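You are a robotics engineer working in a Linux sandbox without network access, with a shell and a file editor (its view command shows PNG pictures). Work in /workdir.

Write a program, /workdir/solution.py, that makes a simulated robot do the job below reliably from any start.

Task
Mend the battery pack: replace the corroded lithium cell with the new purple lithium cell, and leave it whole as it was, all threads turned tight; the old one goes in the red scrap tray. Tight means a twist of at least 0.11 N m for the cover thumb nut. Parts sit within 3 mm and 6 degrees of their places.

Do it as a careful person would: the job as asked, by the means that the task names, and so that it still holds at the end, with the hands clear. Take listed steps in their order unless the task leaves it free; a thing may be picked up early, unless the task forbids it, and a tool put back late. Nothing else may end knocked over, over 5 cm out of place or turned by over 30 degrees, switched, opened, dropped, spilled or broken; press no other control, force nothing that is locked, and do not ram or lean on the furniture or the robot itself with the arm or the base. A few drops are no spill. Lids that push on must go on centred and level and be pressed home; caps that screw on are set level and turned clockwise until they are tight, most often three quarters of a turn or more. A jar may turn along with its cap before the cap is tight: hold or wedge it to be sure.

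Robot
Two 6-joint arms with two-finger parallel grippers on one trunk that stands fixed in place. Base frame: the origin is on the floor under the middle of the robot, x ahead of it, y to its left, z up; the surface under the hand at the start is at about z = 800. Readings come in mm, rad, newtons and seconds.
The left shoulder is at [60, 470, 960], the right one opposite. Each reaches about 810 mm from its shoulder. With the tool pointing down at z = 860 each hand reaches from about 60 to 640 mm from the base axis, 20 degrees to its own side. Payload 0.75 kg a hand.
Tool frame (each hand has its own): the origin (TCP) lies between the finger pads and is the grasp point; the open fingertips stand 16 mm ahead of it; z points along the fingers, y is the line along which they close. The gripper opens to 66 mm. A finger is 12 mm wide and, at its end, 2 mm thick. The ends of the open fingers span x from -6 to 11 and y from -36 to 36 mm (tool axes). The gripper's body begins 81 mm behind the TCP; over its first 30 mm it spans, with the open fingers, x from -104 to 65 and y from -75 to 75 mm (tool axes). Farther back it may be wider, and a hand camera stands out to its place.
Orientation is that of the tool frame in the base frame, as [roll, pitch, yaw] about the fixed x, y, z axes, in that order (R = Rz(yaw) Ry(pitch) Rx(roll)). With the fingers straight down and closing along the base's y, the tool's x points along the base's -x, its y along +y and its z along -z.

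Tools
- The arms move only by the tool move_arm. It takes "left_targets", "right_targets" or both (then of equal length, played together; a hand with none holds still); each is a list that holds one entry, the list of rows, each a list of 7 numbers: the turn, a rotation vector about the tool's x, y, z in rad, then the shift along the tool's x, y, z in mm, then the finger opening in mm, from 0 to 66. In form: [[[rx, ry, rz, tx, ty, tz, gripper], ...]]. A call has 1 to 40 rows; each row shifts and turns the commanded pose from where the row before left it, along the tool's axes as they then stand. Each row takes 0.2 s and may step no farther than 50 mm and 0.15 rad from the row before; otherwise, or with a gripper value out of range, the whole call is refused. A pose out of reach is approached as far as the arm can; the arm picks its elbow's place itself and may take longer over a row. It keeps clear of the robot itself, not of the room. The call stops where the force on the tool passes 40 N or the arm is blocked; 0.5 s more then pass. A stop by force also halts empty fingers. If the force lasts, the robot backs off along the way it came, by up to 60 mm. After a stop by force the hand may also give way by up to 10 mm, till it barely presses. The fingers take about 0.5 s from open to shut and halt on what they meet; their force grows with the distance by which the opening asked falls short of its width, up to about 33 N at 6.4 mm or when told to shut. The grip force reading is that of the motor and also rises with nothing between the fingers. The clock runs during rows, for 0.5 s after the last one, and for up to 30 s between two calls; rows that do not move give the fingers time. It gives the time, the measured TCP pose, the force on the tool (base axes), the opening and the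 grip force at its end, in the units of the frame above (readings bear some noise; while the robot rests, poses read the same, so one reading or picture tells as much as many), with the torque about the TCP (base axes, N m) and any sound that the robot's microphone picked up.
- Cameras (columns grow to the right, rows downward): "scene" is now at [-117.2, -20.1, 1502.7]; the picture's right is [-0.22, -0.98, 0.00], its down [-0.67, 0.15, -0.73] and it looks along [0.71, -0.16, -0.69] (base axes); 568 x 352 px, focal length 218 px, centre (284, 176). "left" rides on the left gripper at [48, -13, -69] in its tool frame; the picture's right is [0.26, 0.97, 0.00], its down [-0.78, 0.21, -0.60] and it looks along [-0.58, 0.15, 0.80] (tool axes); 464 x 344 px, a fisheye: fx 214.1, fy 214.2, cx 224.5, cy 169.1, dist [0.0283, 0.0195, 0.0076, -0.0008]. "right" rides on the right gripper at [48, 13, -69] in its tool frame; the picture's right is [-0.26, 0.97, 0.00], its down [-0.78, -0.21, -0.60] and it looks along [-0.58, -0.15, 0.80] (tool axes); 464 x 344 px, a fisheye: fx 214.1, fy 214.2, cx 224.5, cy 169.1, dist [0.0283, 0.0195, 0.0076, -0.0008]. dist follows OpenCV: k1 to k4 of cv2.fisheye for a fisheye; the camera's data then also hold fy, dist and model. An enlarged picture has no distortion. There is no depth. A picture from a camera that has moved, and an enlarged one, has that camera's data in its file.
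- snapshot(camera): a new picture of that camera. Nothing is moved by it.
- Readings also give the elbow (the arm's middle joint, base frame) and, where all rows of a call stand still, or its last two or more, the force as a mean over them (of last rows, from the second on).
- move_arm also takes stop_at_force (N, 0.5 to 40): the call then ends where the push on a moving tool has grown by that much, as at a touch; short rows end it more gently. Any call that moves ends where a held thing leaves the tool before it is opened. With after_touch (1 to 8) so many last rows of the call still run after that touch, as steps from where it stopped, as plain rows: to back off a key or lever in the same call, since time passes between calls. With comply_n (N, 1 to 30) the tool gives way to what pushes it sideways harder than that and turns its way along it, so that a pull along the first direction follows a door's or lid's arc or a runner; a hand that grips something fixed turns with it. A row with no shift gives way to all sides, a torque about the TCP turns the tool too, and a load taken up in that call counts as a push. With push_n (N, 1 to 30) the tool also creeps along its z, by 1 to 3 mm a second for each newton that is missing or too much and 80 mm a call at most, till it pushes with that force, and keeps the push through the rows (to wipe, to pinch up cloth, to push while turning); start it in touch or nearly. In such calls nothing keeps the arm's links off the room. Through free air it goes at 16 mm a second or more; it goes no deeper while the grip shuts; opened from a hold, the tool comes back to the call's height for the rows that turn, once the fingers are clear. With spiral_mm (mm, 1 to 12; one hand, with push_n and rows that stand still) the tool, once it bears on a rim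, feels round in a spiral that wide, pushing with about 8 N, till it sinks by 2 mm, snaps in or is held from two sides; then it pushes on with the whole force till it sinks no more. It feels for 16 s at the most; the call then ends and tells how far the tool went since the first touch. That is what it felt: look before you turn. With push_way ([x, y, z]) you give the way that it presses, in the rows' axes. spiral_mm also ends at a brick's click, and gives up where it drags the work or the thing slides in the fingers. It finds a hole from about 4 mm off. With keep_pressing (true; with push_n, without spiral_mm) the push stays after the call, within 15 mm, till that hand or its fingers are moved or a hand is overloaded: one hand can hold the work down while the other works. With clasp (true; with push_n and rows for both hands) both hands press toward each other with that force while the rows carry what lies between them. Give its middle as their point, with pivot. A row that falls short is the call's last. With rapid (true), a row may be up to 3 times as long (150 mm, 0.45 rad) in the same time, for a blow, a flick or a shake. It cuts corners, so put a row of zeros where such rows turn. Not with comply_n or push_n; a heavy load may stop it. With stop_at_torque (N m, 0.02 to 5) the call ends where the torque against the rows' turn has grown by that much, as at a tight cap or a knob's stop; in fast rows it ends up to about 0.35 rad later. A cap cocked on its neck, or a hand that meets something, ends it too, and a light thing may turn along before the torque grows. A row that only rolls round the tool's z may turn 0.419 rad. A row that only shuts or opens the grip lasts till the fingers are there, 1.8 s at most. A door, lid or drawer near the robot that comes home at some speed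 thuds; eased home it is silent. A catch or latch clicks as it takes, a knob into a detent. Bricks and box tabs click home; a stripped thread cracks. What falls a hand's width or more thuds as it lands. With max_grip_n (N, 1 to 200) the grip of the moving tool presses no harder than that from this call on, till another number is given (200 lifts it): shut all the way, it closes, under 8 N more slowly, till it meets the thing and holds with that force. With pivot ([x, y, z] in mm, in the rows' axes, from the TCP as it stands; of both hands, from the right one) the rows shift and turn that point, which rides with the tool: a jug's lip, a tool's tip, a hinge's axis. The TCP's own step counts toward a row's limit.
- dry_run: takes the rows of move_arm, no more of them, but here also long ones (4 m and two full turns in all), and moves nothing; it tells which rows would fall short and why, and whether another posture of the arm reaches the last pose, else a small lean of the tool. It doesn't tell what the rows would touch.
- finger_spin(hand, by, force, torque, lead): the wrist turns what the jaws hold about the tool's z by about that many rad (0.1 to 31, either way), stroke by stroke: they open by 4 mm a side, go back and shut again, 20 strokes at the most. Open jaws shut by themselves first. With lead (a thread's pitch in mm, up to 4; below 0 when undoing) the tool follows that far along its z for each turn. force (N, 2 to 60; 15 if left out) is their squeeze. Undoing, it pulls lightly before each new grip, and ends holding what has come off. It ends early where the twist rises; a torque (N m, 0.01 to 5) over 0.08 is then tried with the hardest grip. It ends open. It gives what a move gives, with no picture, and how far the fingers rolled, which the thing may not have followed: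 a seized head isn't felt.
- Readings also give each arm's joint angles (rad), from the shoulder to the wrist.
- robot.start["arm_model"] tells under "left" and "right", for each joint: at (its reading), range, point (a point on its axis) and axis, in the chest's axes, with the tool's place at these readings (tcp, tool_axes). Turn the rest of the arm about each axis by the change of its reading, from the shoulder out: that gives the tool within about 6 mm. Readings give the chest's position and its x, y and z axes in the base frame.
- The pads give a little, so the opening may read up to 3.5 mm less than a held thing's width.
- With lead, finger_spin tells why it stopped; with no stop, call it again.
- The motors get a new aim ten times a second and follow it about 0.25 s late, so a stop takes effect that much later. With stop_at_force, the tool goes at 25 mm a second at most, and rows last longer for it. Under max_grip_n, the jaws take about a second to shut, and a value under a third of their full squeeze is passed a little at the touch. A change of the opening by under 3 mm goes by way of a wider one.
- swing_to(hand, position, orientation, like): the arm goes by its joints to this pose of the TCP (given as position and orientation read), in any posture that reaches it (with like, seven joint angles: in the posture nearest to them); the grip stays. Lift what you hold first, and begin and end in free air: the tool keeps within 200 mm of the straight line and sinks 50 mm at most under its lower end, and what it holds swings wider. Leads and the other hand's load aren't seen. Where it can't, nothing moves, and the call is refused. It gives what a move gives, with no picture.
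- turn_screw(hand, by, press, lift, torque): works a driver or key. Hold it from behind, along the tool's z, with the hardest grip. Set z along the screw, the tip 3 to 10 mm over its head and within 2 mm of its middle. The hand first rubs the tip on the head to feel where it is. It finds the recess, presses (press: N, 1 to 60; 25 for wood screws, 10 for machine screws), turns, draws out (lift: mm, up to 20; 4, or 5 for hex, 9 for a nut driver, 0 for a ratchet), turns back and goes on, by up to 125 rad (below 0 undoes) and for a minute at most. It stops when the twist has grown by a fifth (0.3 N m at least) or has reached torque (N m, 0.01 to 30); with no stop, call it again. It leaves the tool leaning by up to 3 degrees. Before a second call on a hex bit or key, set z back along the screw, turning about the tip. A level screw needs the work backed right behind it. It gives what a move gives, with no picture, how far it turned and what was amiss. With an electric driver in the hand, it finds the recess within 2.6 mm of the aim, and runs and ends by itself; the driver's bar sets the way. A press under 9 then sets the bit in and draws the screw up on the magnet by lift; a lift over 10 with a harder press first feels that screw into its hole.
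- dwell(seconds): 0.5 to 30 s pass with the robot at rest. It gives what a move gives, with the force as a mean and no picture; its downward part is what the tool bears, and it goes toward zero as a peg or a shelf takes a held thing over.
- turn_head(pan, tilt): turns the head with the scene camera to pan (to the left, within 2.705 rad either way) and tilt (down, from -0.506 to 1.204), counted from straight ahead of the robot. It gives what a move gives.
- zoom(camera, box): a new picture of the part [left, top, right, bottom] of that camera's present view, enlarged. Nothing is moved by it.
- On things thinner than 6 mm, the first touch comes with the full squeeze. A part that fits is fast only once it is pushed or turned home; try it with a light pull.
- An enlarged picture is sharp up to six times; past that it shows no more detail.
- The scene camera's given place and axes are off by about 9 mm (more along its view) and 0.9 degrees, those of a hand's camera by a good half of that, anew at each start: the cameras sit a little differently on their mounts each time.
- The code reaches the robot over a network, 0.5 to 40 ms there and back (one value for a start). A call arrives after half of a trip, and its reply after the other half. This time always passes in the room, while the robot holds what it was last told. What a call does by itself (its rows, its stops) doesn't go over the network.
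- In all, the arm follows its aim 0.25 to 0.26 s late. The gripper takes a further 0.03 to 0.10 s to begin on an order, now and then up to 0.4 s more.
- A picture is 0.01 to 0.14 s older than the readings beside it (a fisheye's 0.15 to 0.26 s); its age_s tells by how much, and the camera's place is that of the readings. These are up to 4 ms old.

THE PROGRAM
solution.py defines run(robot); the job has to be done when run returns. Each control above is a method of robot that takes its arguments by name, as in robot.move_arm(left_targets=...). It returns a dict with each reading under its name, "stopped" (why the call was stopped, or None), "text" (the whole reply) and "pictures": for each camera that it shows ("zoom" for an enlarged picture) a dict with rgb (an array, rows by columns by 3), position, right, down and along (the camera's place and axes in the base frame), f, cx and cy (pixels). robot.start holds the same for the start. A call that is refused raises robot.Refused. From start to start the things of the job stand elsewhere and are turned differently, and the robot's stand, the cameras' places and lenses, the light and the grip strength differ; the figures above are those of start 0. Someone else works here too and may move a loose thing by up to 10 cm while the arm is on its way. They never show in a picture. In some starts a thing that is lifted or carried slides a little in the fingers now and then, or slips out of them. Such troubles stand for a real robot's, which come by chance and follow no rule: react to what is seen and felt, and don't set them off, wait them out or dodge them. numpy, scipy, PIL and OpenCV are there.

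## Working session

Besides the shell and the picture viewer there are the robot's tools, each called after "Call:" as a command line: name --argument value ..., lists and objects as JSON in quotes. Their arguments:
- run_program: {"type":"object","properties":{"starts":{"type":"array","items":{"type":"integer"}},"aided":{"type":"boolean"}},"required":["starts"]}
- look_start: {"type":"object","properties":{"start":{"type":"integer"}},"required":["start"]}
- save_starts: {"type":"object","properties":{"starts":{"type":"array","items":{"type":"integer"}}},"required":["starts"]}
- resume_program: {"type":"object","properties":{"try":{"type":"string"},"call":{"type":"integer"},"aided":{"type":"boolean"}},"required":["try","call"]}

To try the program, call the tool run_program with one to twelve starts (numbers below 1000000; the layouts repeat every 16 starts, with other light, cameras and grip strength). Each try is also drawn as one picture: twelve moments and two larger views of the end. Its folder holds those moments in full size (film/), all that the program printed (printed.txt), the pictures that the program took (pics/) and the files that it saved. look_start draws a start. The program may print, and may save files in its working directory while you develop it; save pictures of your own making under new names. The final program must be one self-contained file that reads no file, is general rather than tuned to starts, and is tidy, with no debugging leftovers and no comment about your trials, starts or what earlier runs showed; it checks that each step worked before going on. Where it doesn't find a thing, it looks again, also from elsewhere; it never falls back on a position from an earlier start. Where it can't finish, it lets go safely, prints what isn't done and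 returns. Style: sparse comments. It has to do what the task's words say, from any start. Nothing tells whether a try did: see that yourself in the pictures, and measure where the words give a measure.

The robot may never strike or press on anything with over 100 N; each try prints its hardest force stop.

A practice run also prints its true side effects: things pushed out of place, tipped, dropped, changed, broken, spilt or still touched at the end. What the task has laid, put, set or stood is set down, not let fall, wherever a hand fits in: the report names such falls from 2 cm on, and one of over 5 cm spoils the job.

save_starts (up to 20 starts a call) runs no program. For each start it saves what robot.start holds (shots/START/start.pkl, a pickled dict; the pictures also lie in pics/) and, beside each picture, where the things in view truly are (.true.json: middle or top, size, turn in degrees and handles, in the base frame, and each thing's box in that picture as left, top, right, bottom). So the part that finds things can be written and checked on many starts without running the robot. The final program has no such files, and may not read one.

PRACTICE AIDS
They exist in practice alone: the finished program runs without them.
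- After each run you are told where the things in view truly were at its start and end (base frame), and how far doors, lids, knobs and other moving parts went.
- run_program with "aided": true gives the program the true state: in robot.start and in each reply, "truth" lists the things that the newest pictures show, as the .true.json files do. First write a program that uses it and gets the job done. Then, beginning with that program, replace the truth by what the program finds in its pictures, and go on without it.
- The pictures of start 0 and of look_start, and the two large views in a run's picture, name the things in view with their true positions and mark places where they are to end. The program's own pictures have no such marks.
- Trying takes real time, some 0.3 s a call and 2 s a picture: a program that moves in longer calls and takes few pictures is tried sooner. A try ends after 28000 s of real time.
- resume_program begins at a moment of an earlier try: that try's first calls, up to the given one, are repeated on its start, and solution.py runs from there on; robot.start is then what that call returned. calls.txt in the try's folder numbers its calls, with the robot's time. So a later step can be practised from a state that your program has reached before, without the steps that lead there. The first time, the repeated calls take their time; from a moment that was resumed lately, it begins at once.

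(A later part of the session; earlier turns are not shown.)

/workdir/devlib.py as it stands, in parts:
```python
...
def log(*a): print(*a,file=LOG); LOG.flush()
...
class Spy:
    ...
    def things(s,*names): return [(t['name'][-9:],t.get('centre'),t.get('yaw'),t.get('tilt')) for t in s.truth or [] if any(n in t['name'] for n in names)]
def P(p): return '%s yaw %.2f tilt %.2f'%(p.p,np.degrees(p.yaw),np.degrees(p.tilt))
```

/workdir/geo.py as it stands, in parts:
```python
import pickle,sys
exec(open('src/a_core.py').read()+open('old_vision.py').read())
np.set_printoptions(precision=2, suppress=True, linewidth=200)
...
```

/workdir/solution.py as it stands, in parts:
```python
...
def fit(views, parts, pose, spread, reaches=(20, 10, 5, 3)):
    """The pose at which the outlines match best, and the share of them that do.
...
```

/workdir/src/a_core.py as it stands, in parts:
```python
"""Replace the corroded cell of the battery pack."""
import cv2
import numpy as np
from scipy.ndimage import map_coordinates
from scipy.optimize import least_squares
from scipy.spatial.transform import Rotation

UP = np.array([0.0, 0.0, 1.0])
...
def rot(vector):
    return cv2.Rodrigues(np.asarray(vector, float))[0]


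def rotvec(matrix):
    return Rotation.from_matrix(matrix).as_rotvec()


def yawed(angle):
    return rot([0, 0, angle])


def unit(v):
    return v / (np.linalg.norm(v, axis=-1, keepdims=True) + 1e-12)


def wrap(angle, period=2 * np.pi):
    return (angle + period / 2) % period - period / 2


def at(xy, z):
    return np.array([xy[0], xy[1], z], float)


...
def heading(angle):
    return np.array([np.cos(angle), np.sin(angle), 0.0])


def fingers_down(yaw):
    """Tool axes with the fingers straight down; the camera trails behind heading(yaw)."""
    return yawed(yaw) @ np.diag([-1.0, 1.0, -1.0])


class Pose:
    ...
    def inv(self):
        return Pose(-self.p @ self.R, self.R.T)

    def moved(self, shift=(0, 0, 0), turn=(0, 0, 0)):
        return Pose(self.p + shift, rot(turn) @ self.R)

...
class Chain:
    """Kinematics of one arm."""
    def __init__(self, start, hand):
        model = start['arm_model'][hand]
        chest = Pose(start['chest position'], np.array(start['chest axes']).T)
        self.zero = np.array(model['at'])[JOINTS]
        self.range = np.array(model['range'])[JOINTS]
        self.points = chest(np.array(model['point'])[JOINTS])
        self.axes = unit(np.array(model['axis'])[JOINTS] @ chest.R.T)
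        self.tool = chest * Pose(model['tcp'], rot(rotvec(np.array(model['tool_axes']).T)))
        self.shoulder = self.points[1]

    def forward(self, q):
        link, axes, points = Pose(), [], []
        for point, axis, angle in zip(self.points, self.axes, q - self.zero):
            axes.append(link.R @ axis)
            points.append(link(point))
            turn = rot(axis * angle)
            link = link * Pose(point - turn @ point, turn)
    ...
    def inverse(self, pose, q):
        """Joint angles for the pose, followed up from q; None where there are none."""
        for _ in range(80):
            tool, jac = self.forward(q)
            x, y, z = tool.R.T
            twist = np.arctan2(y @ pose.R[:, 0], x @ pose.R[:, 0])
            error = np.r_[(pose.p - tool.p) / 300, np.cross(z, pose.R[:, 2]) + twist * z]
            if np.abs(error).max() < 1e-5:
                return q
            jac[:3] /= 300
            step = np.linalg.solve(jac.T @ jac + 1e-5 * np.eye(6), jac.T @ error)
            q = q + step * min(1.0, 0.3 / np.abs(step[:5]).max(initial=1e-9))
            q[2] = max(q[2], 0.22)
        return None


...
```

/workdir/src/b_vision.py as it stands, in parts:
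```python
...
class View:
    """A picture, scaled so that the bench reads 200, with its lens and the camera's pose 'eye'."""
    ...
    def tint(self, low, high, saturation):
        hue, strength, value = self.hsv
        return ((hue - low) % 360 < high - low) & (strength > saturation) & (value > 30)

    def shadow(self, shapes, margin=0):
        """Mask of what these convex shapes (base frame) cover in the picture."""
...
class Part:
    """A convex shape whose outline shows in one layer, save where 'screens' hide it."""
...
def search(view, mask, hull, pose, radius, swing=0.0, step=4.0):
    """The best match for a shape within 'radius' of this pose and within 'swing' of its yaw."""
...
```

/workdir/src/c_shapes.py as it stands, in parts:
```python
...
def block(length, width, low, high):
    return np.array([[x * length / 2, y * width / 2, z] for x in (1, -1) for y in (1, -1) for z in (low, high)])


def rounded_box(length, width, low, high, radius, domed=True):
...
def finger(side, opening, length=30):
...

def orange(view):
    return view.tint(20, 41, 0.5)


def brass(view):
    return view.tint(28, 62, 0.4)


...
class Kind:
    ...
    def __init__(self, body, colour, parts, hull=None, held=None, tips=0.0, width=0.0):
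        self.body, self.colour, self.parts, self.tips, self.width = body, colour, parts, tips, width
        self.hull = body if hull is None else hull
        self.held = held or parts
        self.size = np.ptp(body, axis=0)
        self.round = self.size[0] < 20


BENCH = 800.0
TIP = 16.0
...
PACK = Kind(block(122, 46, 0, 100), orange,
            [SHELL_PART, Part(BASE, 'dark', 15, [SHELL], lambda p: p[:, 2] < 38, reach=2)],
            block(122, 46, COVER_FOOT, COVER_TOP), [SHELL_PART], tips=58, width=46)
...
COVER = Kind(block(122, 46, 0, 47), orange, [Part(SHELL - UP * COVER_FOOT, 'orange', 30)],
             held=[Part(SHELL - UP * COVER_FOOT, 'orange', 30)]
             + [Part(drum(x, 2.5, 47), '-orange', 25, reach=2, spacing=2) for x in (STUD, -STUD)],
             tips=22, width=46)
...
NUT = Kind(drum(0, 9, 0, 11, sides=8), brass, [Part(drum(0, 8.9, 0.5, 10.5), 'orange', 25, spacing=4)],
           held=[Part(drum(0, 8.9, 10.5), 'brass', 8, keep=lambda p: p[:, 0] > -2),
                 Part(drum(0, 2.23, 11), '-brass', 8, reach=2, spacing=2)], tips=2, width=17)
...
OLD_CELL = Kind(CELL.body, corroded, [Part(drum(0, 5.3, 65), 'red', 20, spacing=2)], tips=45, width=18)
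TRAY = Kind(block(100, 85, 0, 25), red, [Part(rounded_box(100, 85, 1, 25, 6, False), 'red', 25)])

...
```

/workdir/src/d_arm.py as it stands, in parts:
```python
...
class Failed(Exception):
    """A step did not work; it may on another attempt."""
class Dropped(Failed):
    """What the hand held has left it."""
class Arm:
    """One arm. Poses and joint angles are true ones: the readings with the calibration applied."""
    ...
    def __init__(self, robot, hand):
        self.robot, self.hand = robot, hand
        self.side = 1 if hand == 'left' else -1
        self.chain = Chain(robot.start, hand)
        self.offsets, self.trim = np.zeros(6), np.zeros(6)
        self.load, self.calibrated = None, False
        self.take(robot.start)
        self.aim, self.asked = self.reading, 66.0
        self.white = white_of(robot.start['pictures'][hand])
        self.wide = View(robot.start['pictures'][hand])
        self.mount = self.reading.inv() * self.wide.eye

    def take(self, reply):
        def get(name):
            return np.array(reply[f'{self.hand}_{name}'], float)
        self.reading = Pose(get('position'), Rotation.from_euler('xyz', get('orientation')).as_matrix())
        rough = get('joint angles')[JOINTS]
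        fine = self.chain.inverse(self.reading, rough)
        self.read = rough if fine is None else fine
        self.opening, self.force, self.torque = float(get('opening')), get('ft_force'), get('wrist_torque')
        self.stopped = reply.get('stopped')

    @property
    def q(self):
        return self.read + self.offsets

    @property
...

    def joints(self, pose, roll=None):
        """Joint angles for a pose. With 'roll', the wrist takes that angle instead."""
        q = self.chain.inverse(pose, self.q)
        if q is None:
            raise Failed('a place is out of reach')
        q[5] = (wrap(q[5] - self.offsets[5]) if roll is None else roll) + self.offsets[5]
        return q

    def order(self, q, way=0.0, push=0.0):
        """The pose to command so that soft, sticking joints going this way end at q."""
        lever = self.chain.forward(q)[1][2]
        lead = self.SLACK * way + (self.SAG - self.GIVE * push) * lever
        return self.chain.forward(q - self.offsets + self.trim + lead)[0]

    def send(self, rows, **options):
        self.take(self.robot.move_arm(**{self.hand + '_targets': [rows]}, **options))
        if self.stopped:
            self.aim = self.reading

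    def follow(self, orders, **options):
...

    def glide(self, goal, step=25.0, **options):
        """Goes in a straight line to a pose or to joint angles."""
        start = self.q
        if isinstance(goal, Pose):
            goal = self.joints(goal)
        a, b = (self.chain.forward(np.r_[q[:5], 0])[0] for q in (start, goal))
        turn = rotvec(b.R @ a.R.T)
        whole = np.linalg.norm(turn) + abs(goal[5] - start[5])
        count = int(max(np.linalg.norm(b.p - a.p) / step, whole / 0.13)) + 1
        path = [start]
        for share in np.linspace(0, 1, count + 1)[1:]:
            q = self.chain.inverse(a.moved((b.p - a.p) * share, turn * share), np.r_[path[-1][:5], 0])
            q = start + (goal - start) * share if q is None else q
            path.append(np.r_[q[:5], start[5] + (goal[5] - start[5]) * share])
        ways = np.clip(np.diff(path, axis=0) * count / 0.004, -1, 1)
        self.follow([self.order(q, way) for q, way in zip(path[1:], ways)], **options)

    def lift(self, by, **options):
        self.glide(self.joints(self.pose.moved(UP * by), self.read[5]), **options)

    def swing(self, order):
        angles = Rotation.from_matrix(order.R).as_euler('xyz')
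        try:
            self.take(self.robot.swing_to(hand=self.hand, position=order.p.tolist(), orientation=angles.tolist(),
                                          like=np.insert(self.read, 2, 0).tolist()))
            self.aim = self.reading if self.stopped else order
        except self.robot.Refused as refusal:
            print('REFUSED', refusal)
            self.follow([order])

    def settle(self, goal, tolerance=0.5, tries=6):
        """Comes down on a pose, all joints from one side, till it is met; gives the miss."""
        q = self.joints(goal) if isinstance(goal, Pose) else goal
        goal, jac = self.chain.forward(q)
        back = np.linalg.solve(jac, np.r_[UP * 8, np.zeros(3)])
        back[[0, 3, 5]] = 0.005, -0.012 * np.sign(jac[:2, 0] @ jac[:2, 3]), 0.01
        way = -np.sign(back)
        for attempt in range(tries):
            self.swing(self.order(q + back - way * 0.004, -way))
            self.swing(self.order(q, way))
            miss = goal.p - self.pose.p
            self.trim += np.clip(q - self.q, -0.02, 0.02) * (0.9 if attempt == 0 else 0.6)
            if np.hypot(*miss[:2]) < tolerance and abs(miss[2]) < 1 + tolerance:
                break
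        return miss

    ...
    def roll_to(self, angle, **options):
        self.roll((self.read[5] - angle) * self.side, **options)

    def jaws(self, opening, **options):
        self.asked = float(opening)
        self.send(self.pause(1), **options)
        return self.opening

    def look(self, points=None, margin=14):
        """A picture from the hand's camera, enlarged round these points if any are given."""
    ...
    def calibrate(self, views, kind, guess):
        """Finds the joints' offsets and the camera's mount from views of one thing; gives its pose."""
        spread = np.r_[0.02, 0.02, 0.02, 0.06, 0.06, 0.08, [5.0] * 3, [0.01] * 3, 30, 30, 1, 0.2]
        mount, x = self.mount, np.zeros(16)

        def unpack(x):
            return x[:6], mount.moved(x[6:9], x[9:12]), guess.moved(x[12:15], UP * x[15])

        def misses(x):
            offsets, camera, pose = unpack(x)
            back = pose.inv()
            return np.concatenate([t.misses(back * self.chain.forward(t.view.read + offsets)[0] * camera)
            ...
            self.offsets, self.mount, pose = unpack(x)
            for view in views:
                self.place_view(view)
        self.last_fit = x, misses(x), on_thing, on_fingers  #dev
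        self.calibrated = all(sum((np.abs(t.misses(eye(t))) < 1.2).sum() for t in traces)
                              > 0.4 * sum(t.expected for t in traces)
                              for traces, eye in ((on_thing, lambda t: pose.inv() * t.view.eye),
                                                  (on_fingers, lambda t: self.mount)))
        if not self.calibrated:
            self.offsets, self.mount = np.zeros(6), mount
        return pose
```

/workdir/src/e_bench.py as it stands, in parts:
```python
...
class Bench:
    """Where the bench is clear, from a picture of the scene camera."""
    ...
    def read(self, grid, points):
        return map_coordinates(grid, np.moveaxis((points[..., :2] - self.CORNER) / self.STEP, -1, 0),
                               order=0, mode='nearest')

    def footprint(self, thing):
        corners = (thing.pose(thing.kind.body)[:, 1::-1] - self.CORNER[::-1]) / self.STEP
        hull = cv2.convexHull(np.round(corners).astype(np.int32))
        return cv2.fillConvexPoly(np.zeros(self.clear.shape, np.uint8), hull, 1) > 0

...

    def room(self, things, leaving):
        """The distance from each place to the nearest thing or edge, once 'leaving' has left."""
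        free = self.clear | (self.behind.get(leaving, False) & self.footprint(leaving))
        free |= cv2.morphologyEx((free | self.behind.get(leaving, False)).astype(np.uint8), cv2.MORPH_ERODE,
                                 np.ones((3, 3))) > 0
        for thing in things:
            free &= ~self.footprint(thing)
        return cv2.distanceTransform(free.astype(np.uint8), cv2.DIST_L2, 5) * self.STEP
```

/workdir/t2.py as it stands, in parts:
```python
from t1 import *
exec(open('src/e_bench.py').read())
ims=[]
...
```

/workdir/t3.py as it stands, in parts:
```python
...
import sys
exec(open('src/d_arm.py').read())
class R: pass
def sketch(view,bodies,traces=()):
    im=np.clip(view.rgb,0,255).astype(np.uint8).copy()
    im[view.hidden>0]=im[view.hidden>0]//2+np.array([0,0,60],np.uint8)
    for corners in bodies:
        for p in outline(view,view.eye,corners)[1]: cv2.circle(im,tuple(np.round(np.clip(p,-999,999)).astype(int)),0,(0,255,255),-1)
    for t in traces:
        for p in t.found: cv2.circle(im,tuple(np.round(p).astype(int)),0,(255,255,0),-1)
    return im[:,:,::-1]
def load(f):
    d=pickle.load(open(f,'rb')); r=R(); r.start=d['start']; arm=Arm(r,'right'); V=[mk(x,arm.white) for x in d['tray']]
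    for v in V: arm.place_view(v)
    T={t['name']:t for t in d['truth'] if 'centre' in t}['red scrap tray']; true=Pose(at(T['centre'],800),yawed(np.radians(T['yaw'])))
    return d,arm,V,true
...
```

```bash
cd /workdir && python3 - <<'E'
s=open('src/c_shapes.py').read()
s=s.replace("""[Part(rounded_box(100, 85, 1, 25, 6, False), 'red', 25)])""","""
            [Part(np.vstack([rounded_box(99.7, 84.7, 23, 24, 8, False), rounded_box(92, 77, 1, 1, 8, False)]), 'red', 25)])""").replace("red, \n","red,\n")
s=s.replace("""    return view.tint(28, 62, 0.4)""","""    return view.tint(36, 62, 0.35)""")
s=s.replace("""def orange(view):""","""def hand_points(opening):
    \"\"\"Points on the fingers, and on the camera and the gripper's body.\"\"\"
    fingers = [finger(side, opening, length) for side in (1, -1) for length in (20, 45, 70)]
    camera = np.mgrid[28:73:22, -36:37:18, -85:-49:35].reshape(3, -1).T
    body = np.mgrid[-104:66:21, -75:76:25, -111:-80:30].reshape(3, -1).T
    return np.vstack(fingers), np.vstack([camera, body])


def orange(view):""")
s=s.replace("""        self.round = self.size[0] < 20
""","""        self.round = self.size[0] < 20
        self.points = np.mgrid[-0.5:0.5:9j, -0.5:0.5:4j, 0:1:3j].reshape(3, -1).T * self.size
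""")
open('src/c_shapes.py','w').write(s)

s=open('src/a_core.py').read()
s=s.replace("for _ in range(80):","for _ in range(40):")
s=s.replace("""        self.shoulder = self.points[1]

""","""        self.shoulder = self.points[1]

    def shifted(self, by):
        chain = copy.copy(self)
        chain.points, chain.tool, chain.shoulder = self.points + by, self.tool.moved(by), self.shoulder + by
        return chain

""")
s=s.replace("import cv2\n","import copy\n\nimport cv2\n")
s=s.replace("from scipy.ndimage import map_coordinates\nfrom scipy.optimize import least_squares\n","from scipy.ndimage import map_coordinates, maximum_filter1d\n")
open('src/a_core.py','w').write(s)

s=open('src/d_arm.py').read()
s=s.replace("self.chain = Chain(robot.start, hand)","self.chain = self.model = Chain(robot.start, hand)")
s=s.replace("fine = self.chain.inverse(self.reading, rough)","fine = self.model.inverse(self.reading, rough)")
s=s.replace("return self.chain.forward(q - self.offsets + self.trim + lead)[0]","return self.model.forward(q - self.offsets + self.trim + lead)[0]")
s=s.replace("""        self.stopped = reply.get('stopped')
""","""        self.stopped = reply.get('stopped')
        if self.stopped:
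            self.aim = self.reading
        if self.load and self.opening < self.load.kind.width - 5:
            raise Dropped(f'{self.load.name} left the fingers')
""")
s=s.replace("""        self.take(self.robot.move_arm(**{self.hand + '_targets': [rows]}, **options))
        if self.stopped:
            self.aim = self.reading
""","""        self.take(self.robot.move_arm(**{self.hand + '_targets': [rows]}, **options))
""")
a=s.index("    def joints("); b=s.index("    def order(")
s=s[:a]+'''    def reach(self, pose, roll=None):
        """Joint angles for a pose, or None. With 'roll', the wrist takes that angle instead."""
        if np.linalg.norm(pose([0, 0, -200]) - self.chain.shoulder) > 612:
            return None
        q = self.chain.inverse(pose, self.q)
        if q is None:
            return None
        q[5] = (wrap(q[5] - self.offsets[5]) if roll is None else roll) + self.offsets[5]
        inside = (np.abs(q - self.offsets - self.chain.range.mean(1)) < np.ptp(self.chain.range, axis=1) / 2 - 0.06)
        return q if inside.all() and q[4] > 0.25 else None

    def joints(self, pose, roll=None):
        q = self.reach(pose, roll)
        if q is None:
            raise Failed('a place is out of reach')
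        return q

    def outward(self, place):
        return unit(at(place, 0) - at(self.chain.shoulder, 0))

    def stretch(self, places):
        """How far these places lie beyond the reach of the upright hand."""
        return np.linalg.norm(places[..., :2] - self.chain.shoulder[:2], axis=-1) - 570

    def upright(self, place):
        out = self.outward(place)
        return Pose(place, fingers_down(np.arctan2(out[1], out[0])))

    def facing(self, target, distance):
        """A pose that points at the target from this far, leaning no more than it must."""
        for lean in np.arange(0, 1.1, 0.08):
            pose = self.upright(target) * Pose(R=rot([0, -lean, 0])) * Pose(-UP * distance)
            if self.reach(pose.moved(UP * 15 + self.outward(target) * 8), 0.0) is not None:
                return pose
        raise Failed('a place is too far off to look at')

'''+s[b:]
a=s.index("    def glide("); b=s.index("    def lift(")
s=s[:a]+'''    def line(self, goal, step):
        """Poses and wrist angles on the straight way to these joint angles."""
        start = self.q
        a, b = (self.chain.forward(np.r_[q[:5], 0])[0] for q in (start, goal))
        turn = rotvec(b.R @ a.R.T)
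        whole = np.linalg.norm(turn) + abs(goal[5] - start[5])
        shares = np.linspace(0, 1, int(max(np.linalg.norm(b.p - a.p) / step, whole / 0.13)) + 2)
        rolls = start[5] + (goal[5] - start[5]) * shares
        return [(a.moved((b.p - a.p) * share, turn * share) * Pose(R=yawed(-roll * self.side)), roll)
                for share, roll in zip(shares, rolls)]

    def go(self, line, **options):
        path = [self.q]
        for pose, roll in line:
            nearer = (pose.moved(-self.outward(pose.p) * back) for back in (0, 3, 8, 16, 32, 64))
            q = next((q for q in (self.chain.inverse(p, path[-1]) for p in nearer) if q is not None), path[-1])
            path.append(np.r_[q[:5], roll])
        ways = np.clip(np.diff(path, axis=0) * min(len(line), 6) / 0.004, -1, 1)
        self.follow([self.order(q, way) for q, way in zip(path[1:], ways)], **options)

    def glide(self, goal, step=25.0, **options):
        """Goes in a straight line to a pose or to joint angles."""
        self.go(self.line(self.joints(goal) if isinstance(goal, Pose) else goal, step)[1:], **options)

'''+s[b:]
s=s.replace("""    def lift(self, by, **options):
        self.glide(self.joints(self.pose.moved(UP * by), self.read[5]), **options)
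""","""    def lift(self, by, step=25.0, **options):
        heights = np.linspace(0, by, int(abs(by) / step) + 2)[1:]
        self.go([(self.pose.moved(UP * z), self.q[5]) for z in heights], **options)
""")
s=s.replace("""            self.take(self.robot.swing_to(hand=self.hand, position=order.p.tolist(), orientation=angles.tolist(),
                                          like=np.insert(self.read, 2, 0).tolist()))
            self.aim = self.reading if self.stopped else order
        except self.robot.Refused as refusal:
            print('REFUSED', refusal)
            self.follow([order])
""","""            reply = self.robot.swing_to(hand=self.hand, position=order.p.tolist(), orientation=angles.tolist(),
                                        like=np.insert(self.read, 2, 0).tolist())
        except self.robot.Refused:
            log('REFUSED swing')  #dev
            self.follow([order])
        else:
            self.aim = order
            self.take(reply)
""")
s=s.replace("""            self.trim += np.clip(q - self.q, -0.02, 0.02) * (0.9 if attempt == 0 else 0.6)
""","""            if np.linalg.norm(miss) > 9:
                break
            self.trim += np.clip(q - self.q, -0.02, 0.02) * (0.9 if attempt == 0 else 0.6)
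""")
s=s.replace("""        if not self.calibrated:
            self.offsets, self.mount = np.zeros(6), mount
        return pose
""","""        if not self.calibrated:
            self.offsets, self.mount = np.zeros(6), mount
            raise Failed('the hand camera did not show what was expected')
        shift = at(guess.p - pose.p, 0)
        self.chain = self.chain.shifted(shift)
        return pose.moved(shift)
""").replace("from views of one thing; gives its pose.\"\"\"","from views of one thing; gives its pose.\n\n        The arm is then placed so that it finds the thing where the scene camera does.\"\"\"")
open('src/d_arm.py','w').write(s)

s=open('src/e_bench.py').read()
a=s.index("    def room(")
s=s[:a]+'''    def room(self, things, leaving):
        """The distance from each place to the nearest thing or edge, once 'leaving' has left."""
        free = self.clear | self.behind.get(leaving, False) & (self.read(self.clear, self.GRID * [0.8, 1]) | True)
        for thing in things:
            free = free & ~self.footprint(thing)
        return cv2.distanceTransform(free.astype(np.uint8), cv2.DIST_L2, 5) * self.STEP
'''
s=s.replace("free = self.clear | self.behind.get(leaving, False) & (self.read(self.clear, self.GRID * [0.8, 1]) | True)","""free = self.clear
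        if leaving in self.behind:
            free = free | self.behind[leaving] & (cv2.dilate(self.footprint(leaving) * np.uint8(1), np.ones((9, 9))) > 0)""")
open('src/e_bench.py','w').write(s)
E
cat > src/f_cell.py <<'E'


# ---------------------------------------------------------------- finding and moving things

def level(pose):
    """The pose of a thing that has been stood on the bench."""
    return Pose(at(pose.p, BENCH), yawed(pose.yaw))


def spins(pose, count=16):
    return [pose * Pose(R=yawed(2 * np.pi * k / count)) for k in range(count)]


class Workshop:
    """Both arms, the loose things and the means to find and move these."""

    def __init__(self, robot, things):
        self.robot, self.things = robot, things
        self.arms = [Arm(robot, 'left'), Arm(robot, 'right')]
        self.pack = things[0]
        self.bench = self.frame = None

    def loose(self, *but):
        return [t for t in self.things if t.pose and not (t.fitted or t.grip or t in but)]

    def place_of(self, thing):
        return self.pack.pose * thing.seat if thing.fitted else thing.pose

    # finding

    def park(self, arm):
        rest = Pose([240, arm.side * 400, 1050], fingers_down(0))
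        if np.linalg.norm(arm.pose.p - rest.p) < 50:
            return
        if self.bench:
            self.travel(arm, arm.joints(rest), keep_height=True)
        else:
            arm.lift(max(1.0, 1000 - arm.pose.p[2]))
            arm.glide(rest, 40)

    def overview(self):
        if self.frame is None:
            self.robot.turn_head(pan=0.0, tilt=0.9)
            wide = View(self.robot.snapshot(camera='scene')['pictures']['scene'])
            self.frame = wide.box(block(440, 800, BENCH, BENCH + 100) + [420, 30, 0]).tolist()
        return View(self.robot.zoom(camera='scene', box=self.frame)['pictures']['zoom'])

    def survey(self):
        """Looks over the bench with the scene camera, for things that have moved and for clear places."""
        for arm in self.arms:
            self.park(arm)
        view = self.overview()
        for thing in self.things:
            if not thing.fitted and not self.shows(view, thing, 14):
                self.seek(view, thing)
        self.bench = Bench(view, self.loose())
        log('survey', *['%s %s' % (t.name, P(t.pose)) for t in self.loose()])  #dev
        sketch(view, 'survey', [t.pose(t.kind.hull) for t in self.loose()])  #dev

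    def shows(self, view, thing, radius):
        """Where the view shows the thing near its known place, or None."""
        if thing.pose is None:
            return None
        kind = thing.kind
        swing = 0.0 if kind.round and thing.pose.tilt < 0.5 else 0.25
        pose, score = search(view, kind.colour(view), kind.hull, thing.pose, radius, swing, 3.0)
        log('   shows', thing.name, round(score, 2), pose.p - thing.pose.p)  #dev
        return pose if score > 0.3 else None

    def seek(self, view, thing):
        """Searches the whole view for a thing; tells whether it was found."""
        kind, fingers = thing.kind, view.hidden
        view.hidden = fingers | view.shadow([t.pose(t.kind.body) for t in self.loose(thing) if t.kind is not TRAY])
        mask = kind.colour(view) & (view.hidden == 0)
        around, radius = (level(thing.pose), 240) if thing.pose else (Pose([400, 0, BENCH]), 340)
        pose, score = search(view, mask, kind.hull, around, radius, 0.0 if kind.round else np.pi / 2)
        log('   seek', thing.name, round(score, 2), P(pose))  #dev
        if score > 0.35:
            self.relocate(thing, fit([view], kind.parts, pose, [4, 4, 0.01, 1e-4, 1e-4, 0.1])[0])
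        view.hidden = fingers
        return score > 0.35

    def relocate(self, thing, pose):
        thing.pose = pose

    def calibrate(self, arm, thing):
        kind, views = thing.kind, []
        middle = thing.pose(UP * kind.size[2] / 2)
        out = arm.outward(middle)
        aside = np.cross(UP, out)
        arm.asked = 45.0
        for shift, distance, rolls in ((-15 * out, 125, (2.4, 0.8, -0.8, -2.4)), (-60 * out, 105, (-1.0, 1.0)),
                                       (55 * aside - 25 * out, 110, (0.0,)), (-55 * aside - 25 * out, 110, (0.0,))):
            height = max(0.0, BENCH + 50 - middle[2])
            self.travel(arm, arm.joints(arm.facing(middle + shift + UP * height, distance), arm.read[5]), True)
            for roll in rolls:
                arm.roll_to(roll)
                tips = [arm.pose(finger(side, arm.opening, 20)) for side in (1, -1)]
                views.append(arm.look(np.vstack([thing.pose(kind.body * [1.15, 1.4, 1]), *tips])))
        thing.pose = arm.calibrate(views, kind, thing.pose)
        log('calibrated', arm.hand, P(thing.pose), np.degrees(arm.offsets), arm.last_fit[0][6:9], arm.chain.shoulder, 'share %.2f' % ((abs(arm.last_fit[1]) < 1).sum() / sum(t.expected for t in arm.last_fit[2] + arm.last_fit[3])))  #dev

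    def prepare(self, arm):
        """Clears the way for an arm and calibrates it if that is still to do."""
        for other in self.arms:
            if other is not arm:
                self.park(other)
        if not arm.calibrated:
            arm.swing(arm.order(arm.q))
            marks = [t for t in self.loose() if t.kind in (PACK, TRAY, COVER)]
            self.calibrate(arm, min(marks, key=lambda t: max(0.0, arm.stretch(t.pose.p)) + 30 * (t.kind is TRAY)))

    def sight(self, arm, thing):
        """Measures a thing's pose with the hand's camera, from two opposite sides; gives the views."""
        kind = thing.kind
        for attempt in range(3):
            middle = thing.pose(UP * kind.size[2] / 2)
            stance = arm.facing(middle, max(100.0, BENCH + 140 - middle[2]))
            across = 0.0 if kind.round else wrap(stance.yaw - thing.pose.yaw, np.pi) * arm.side
            rolls = sorted(np.clip(wrap(np.array([1, -1]) * np.pi / 2 - across), -2.8, 2.8),
                           key=lambda roll: abs(roll - arm.read[5]))
            arm.asked = 66.0
            self.travel(arm, arm.joints(stance, arm.read[5]), True)
            views = []
            for roll in rolls:
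                arm.roll_to(roll)
                views.append(arm.look(thing.pose(kind.body), 20))
            pose = self.shows(views[0], thing, 24) or self.shows(views[1], thing, 24)
            if pose:
                pose, share = fit(views, kind.parts, pose, [5, 5, 2, 0.003, 0.003, 0.1])
                log('sight', arm.hand, thing.name, P(pose), 'share %.2f' % share, 'moved', pose.p - thing.pose.p)  #dev
                for v in views: sketch(v, 'sight', [pose(p.corners) for p in kind.parts])  #dev
                if share > 0.45:
                    self.relocate(thing, pose)
                    return views
            if attempt or not self.seek(arm.look(), thing):
                self.survey()
        raise Failed(f'{thing.name} was not found')

    def regard(self, arm):
        """Measures how the held thing sits in the fingers; gives the view."""
        thing = arm.load
        view = arm.look((arm.pose * thing.grip)(thing.kind.body), 22)
        for reaches in ((4, 2.5, 1.5, 1.2), (14, 9, 5, 2.5, 1.2)):
            pose, share = fit([view], thing.kind.held, view.tool * thing.grip, [3, 0.7, 3, 0.015, 0.1, 0.02], reaches)
            grip = view.tool.inv() * pose
            log('regard', thing.name, 'share %.2f' % share, (thing.grip.inv() * grip).p, np.degrees(rotvec((thing.grip.inv() * grip).R)), 'grip', grip.p)  #dev
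            sketch(view, 'regard', [pose(p.corners) for p in thing.kind.held])  #dev
            if share > 0.5:
                thing.grip = grip
                break
        return view

    # planning

    def spots(self, thing, arms, near):
        """Clear places for a thing, with their costs. It is within the upright reach of the first arm there."""
        bench, kind = self.bench, thing.kind
        room = bench.room(self.loose(thing), thing)
        if thing is not self.pack:
            room = np.minimum(room, cv2.distanceTransform(~bench.footprint(self.pack) * np.uint8(1),
                                                          cv2.DIST_L2, 5) * bench.STEP - 30)
        yaws = [0.0] if kind.round else np.arange(6) * np.pi / 6
        goals = []
        for yaw in [thing.pose.yaw] if thing is self.pack else yaws:
            along = [bench.GRID + heading(yaw)[:2] * (kind.size[0] - kind.size[1]) * k for k in (-0.6, 0, 0.6)]
            space = np.min([bench.read(room, points) for points in along], axis=0) - kind.size[1] / 2
            stretch = np.max([arms[0].stretch(points) for points in along], axis=0) + 45 * (thing is self.pack)
            cost = (np.maximum(55 - space, 0) ** 2 / 20 + np.linalg.norm(bench.GRID - near[:2], axis=-1) / 10
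                    + np.maximum(arms[-1].stretch(bench.GRID), 0) / 4)
            cost[(space < 14) | (stretch > 0) | (arms[0].stretch(bench.GRID) < -300)] = np.inf
            for _ in range(3 if kind.round or thing is self.pack else 1):
                best = np.unravel_index(cost.argmin(), cost.shape)
                if cost[best] < np.inf:
                    place = Pose(at(bench.GRID[best], BENCH), yawed(yaw))
                    turns = 16 if kind.round else 1 if thing is self.pack else 2
                    goals += [(pose, cost[best]) for pose in spins(place, turns)]
                    cost[np.linalg.norm(bench.GRID - bench.GRID[best], axis=-1) < 45] = np.inf
        return goals

    def grip(self, kind, lean, flip):
        """The hand's pose in the frame of the thing that it holds."""
        pad = np.array([0.0 if kind is NUT else 2.5, 0, TIP - 6])
        return Pose(UP * (kind.tips + 6), fingers_down(flip) @ rot([0, lean, 0])) * Pose(-pad)

    def plan(self, arm, thing, goals, lean=True):
        """The cheapest way for this arm to take a thing to one of the goals: cost, its pose, the grip, the goal."""
        kind = thing.kind
        ignored = [thing] + [self.pack] * (not lean)
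        maps = [(self.bench.heights(self.loose(*ignored), margin), self.bench.heights(self.loose(), margin), weight)
                for margin, weight in ((4, 10.0), (16, 1.0), (28, 0.2))]
        fingers, body = hand_points(kind.width + 20)

        def effort(tool, source):
            q = arm.reach(tool)
            if q is None or arm.reach(Pose(at(tool.p, max(tool.p[2] + 30, BENCH + 125)), tool.R)) is None:
                return np.inf
            cost = 2 * abs(q[5]) + 20 * max(0.0, abs(q[5]) - 2.5) + 10 * abs(q[3])
            for others, everything, weight in maps:
                for points, grid in ((tool(fingers), others), (tool(body), everything if source else others)):
                    cost += weight * max(0.0, (self.bench.read(grid, points) - points[:, 2]).max())
            return cost

        place = self.place_of(thing)
        sources = spins(place, 2 if thing.fitted and kind is not NUT else 16) if kind.round else [place]
        best = np.inf, None, None, None
        for angle in (0, -0.3, 0.3, -0.55, 0.55, -0.8, 0.8, -1.05, 1.05) if lean and not thing.fitted else [0]:
            for flip in [0] if kind.round else [0, np.pi]:
                grip, base = self.grip(kind, angle, flip), 40 * abs(angle)
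                if base >= best[0]:
                    continue
                taking, source = min(((effort(pose * grip, True), pose) for pose in sources), key=lambda e: e[0])
                if base + taking >= best[0]:
                    continue
                giving, goal = min(((effort(pose * grip, False) + cost, pose) for pose, cost in goals),
                                   key=lambda e: e[0], default=(np.inf, None))
                if base + taking + giving < best[0]:
                    best = base + taking + giving, source, grip, goal
        return best

    # moving

    def travel(self, arm, q, keep_height=False):
        """Goes over all that is in the way to above the pose of these joint angles, with a load as low as may be."""
        points = np.vstack(hand_points(max(arm.opening, arm.asked)))
        if arm.load:
            points = np.vstack([points, arm.load.grip(arm.load.kind.points)])
        grid = self.bench.heights(self.loose(), 14)
        if not arm.load:
            grid = np.maximum(grid, BENCH + 90)
        line = arm.line(q, 16 if arm.load else 30)
        needed = [pose.p[2] + (self.bench.read(grid, pose(points)) - pose(points)[:, 2]).max() + 14 for pose, _ in line]
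        if keep_height:
            needed = np.maximum(needed, [pose.p[2] for pose, _ in line])
        heights = maximum_filter1d(needed, 3)
        for k in range(1, len(line)):
            heights[k] = max(heights[k], heights[k - 1] - 20)
        for k in range(len(line) - 1, 0, -1):
            heights[k - 1] = max(heights[k - 1], heights[k] - 20)
        if heights[0] > arm.pose.p[2] + 2:
            arm.lift(heights[0] - arm.pose.p[2], 16)
        arm.go([(Pose(at(pose.p, z), pose.R), roll) for (pose, roll), z in zip(line[1:], heights[1:])])
        if arm.stopped:
            raise Failed('the arm met something on its way')

    def grasp(self, arm, thing, source, grip):
        tool = source * grip
        lowest = tool(hand_points(0)[0])[:, 2].min()
        q = arm.joints(tool.moved(UP * max(0.0, BENCH + 1.5 - lowest)))
        arm.asked = min(66.0, thing.kind.width + 20)
        self.travel(arm, q)
        arm.glide(arm.joints(arm.chain.forward(q)[0].moved(UP * 10), q[5] - arm.offsets[5]), 12)
        miss = arm.settle(q, 0.5 if thing.kind is NUT else 0.8, 4)
        log('grasp', thing.name, 'miss', miss, 'q', q, 'lean %.2f' % (np.pi - tool.tilt))  #dev
        if np.linalg.norm(miss) > 3.5:
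            raise Failed(f'the fingers did not get round {thing.name}')
        self.hold(arm, thing, source)

    def hold(self, arm, thing, pose):
        arm.follow([arm.order(arm.q)])
        if abs(arm.jaws(0) - thing.kind.width) > 3.5:
            raise Failed(f'the fingers did not close on {thing.name}')
        grip = arm.pose.inv() * pose
        squared = Pose(R=rot(np.cross(grip.R[:, 1], [0, np.sign(grip.R[1, 1]), 0])))
        thing.grip = Pose(grip.p * [1, 0, 1], squared.R @ grip.R)
        arm.load = thing

    def release(self, arm):
        thing = arm.load
        thing.pose = arm.pose * thing.grip
        arm.load = thing.grip = None
        arm.follow([arm.order(arm.q)])
        arm.jaws(min(66.0, thing.kind.width + 18))

    def put(self, arm, goal):
        """Stands the held thing at the goal."""
        thing = arm.load
        self.travel(arm, arm.joints(goal * thing.grip.inv()))
        self.regard(arm)
        tool = goal * thing.grip.inv()
        arm.glide(tool.moved(UP * 8), 10)
        arm.glide(tool.moved(-UP * 4), 3)
        height = (arm.pose * thing.grip).p[2] - goal.p[2]
        log('put', thing.name, P(goal), 'height %.1f' % height)  #dev
        if height > 6:
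            raise Failed(f'{thing.name} met something where it was to stand')
        self.release(arm)
        thing.pose = Pose(at(thing.pose.p, goal.p[2]), yawed(thing.pose.yaw))
        arm.lift(25, 8)

    def move(self, thing, goals):
        """Takes a loose thing to one of the places that goals(arm) gives, with the arm that does it best."""
        costs = [self.plan(arm, thing, goals(arm))[0] + 15 * (not arm.calibrated) for arm in self.arms]
        log('move', thing.name, np.array(costs))  #dev
        if min(costs) > 400:
            raise Failed(f'neither hand can move {thing.name}')
        arm = self.arms[int(np.argmin(costs))]
        self.prepare(arm)
        self.sight(arm, thing)
        cost, source, grip, goal = self.plan(arm, thing, goals(arm))
        if cost > 400:
            raise Failed(f'{thing.name} is not where the hand can take it')
        self.grasp(arm, thing, source, grip)
        arm.lift(12, 4)
        self.put(arm, goal)
        return arm
E
```

```text
(no output)
```

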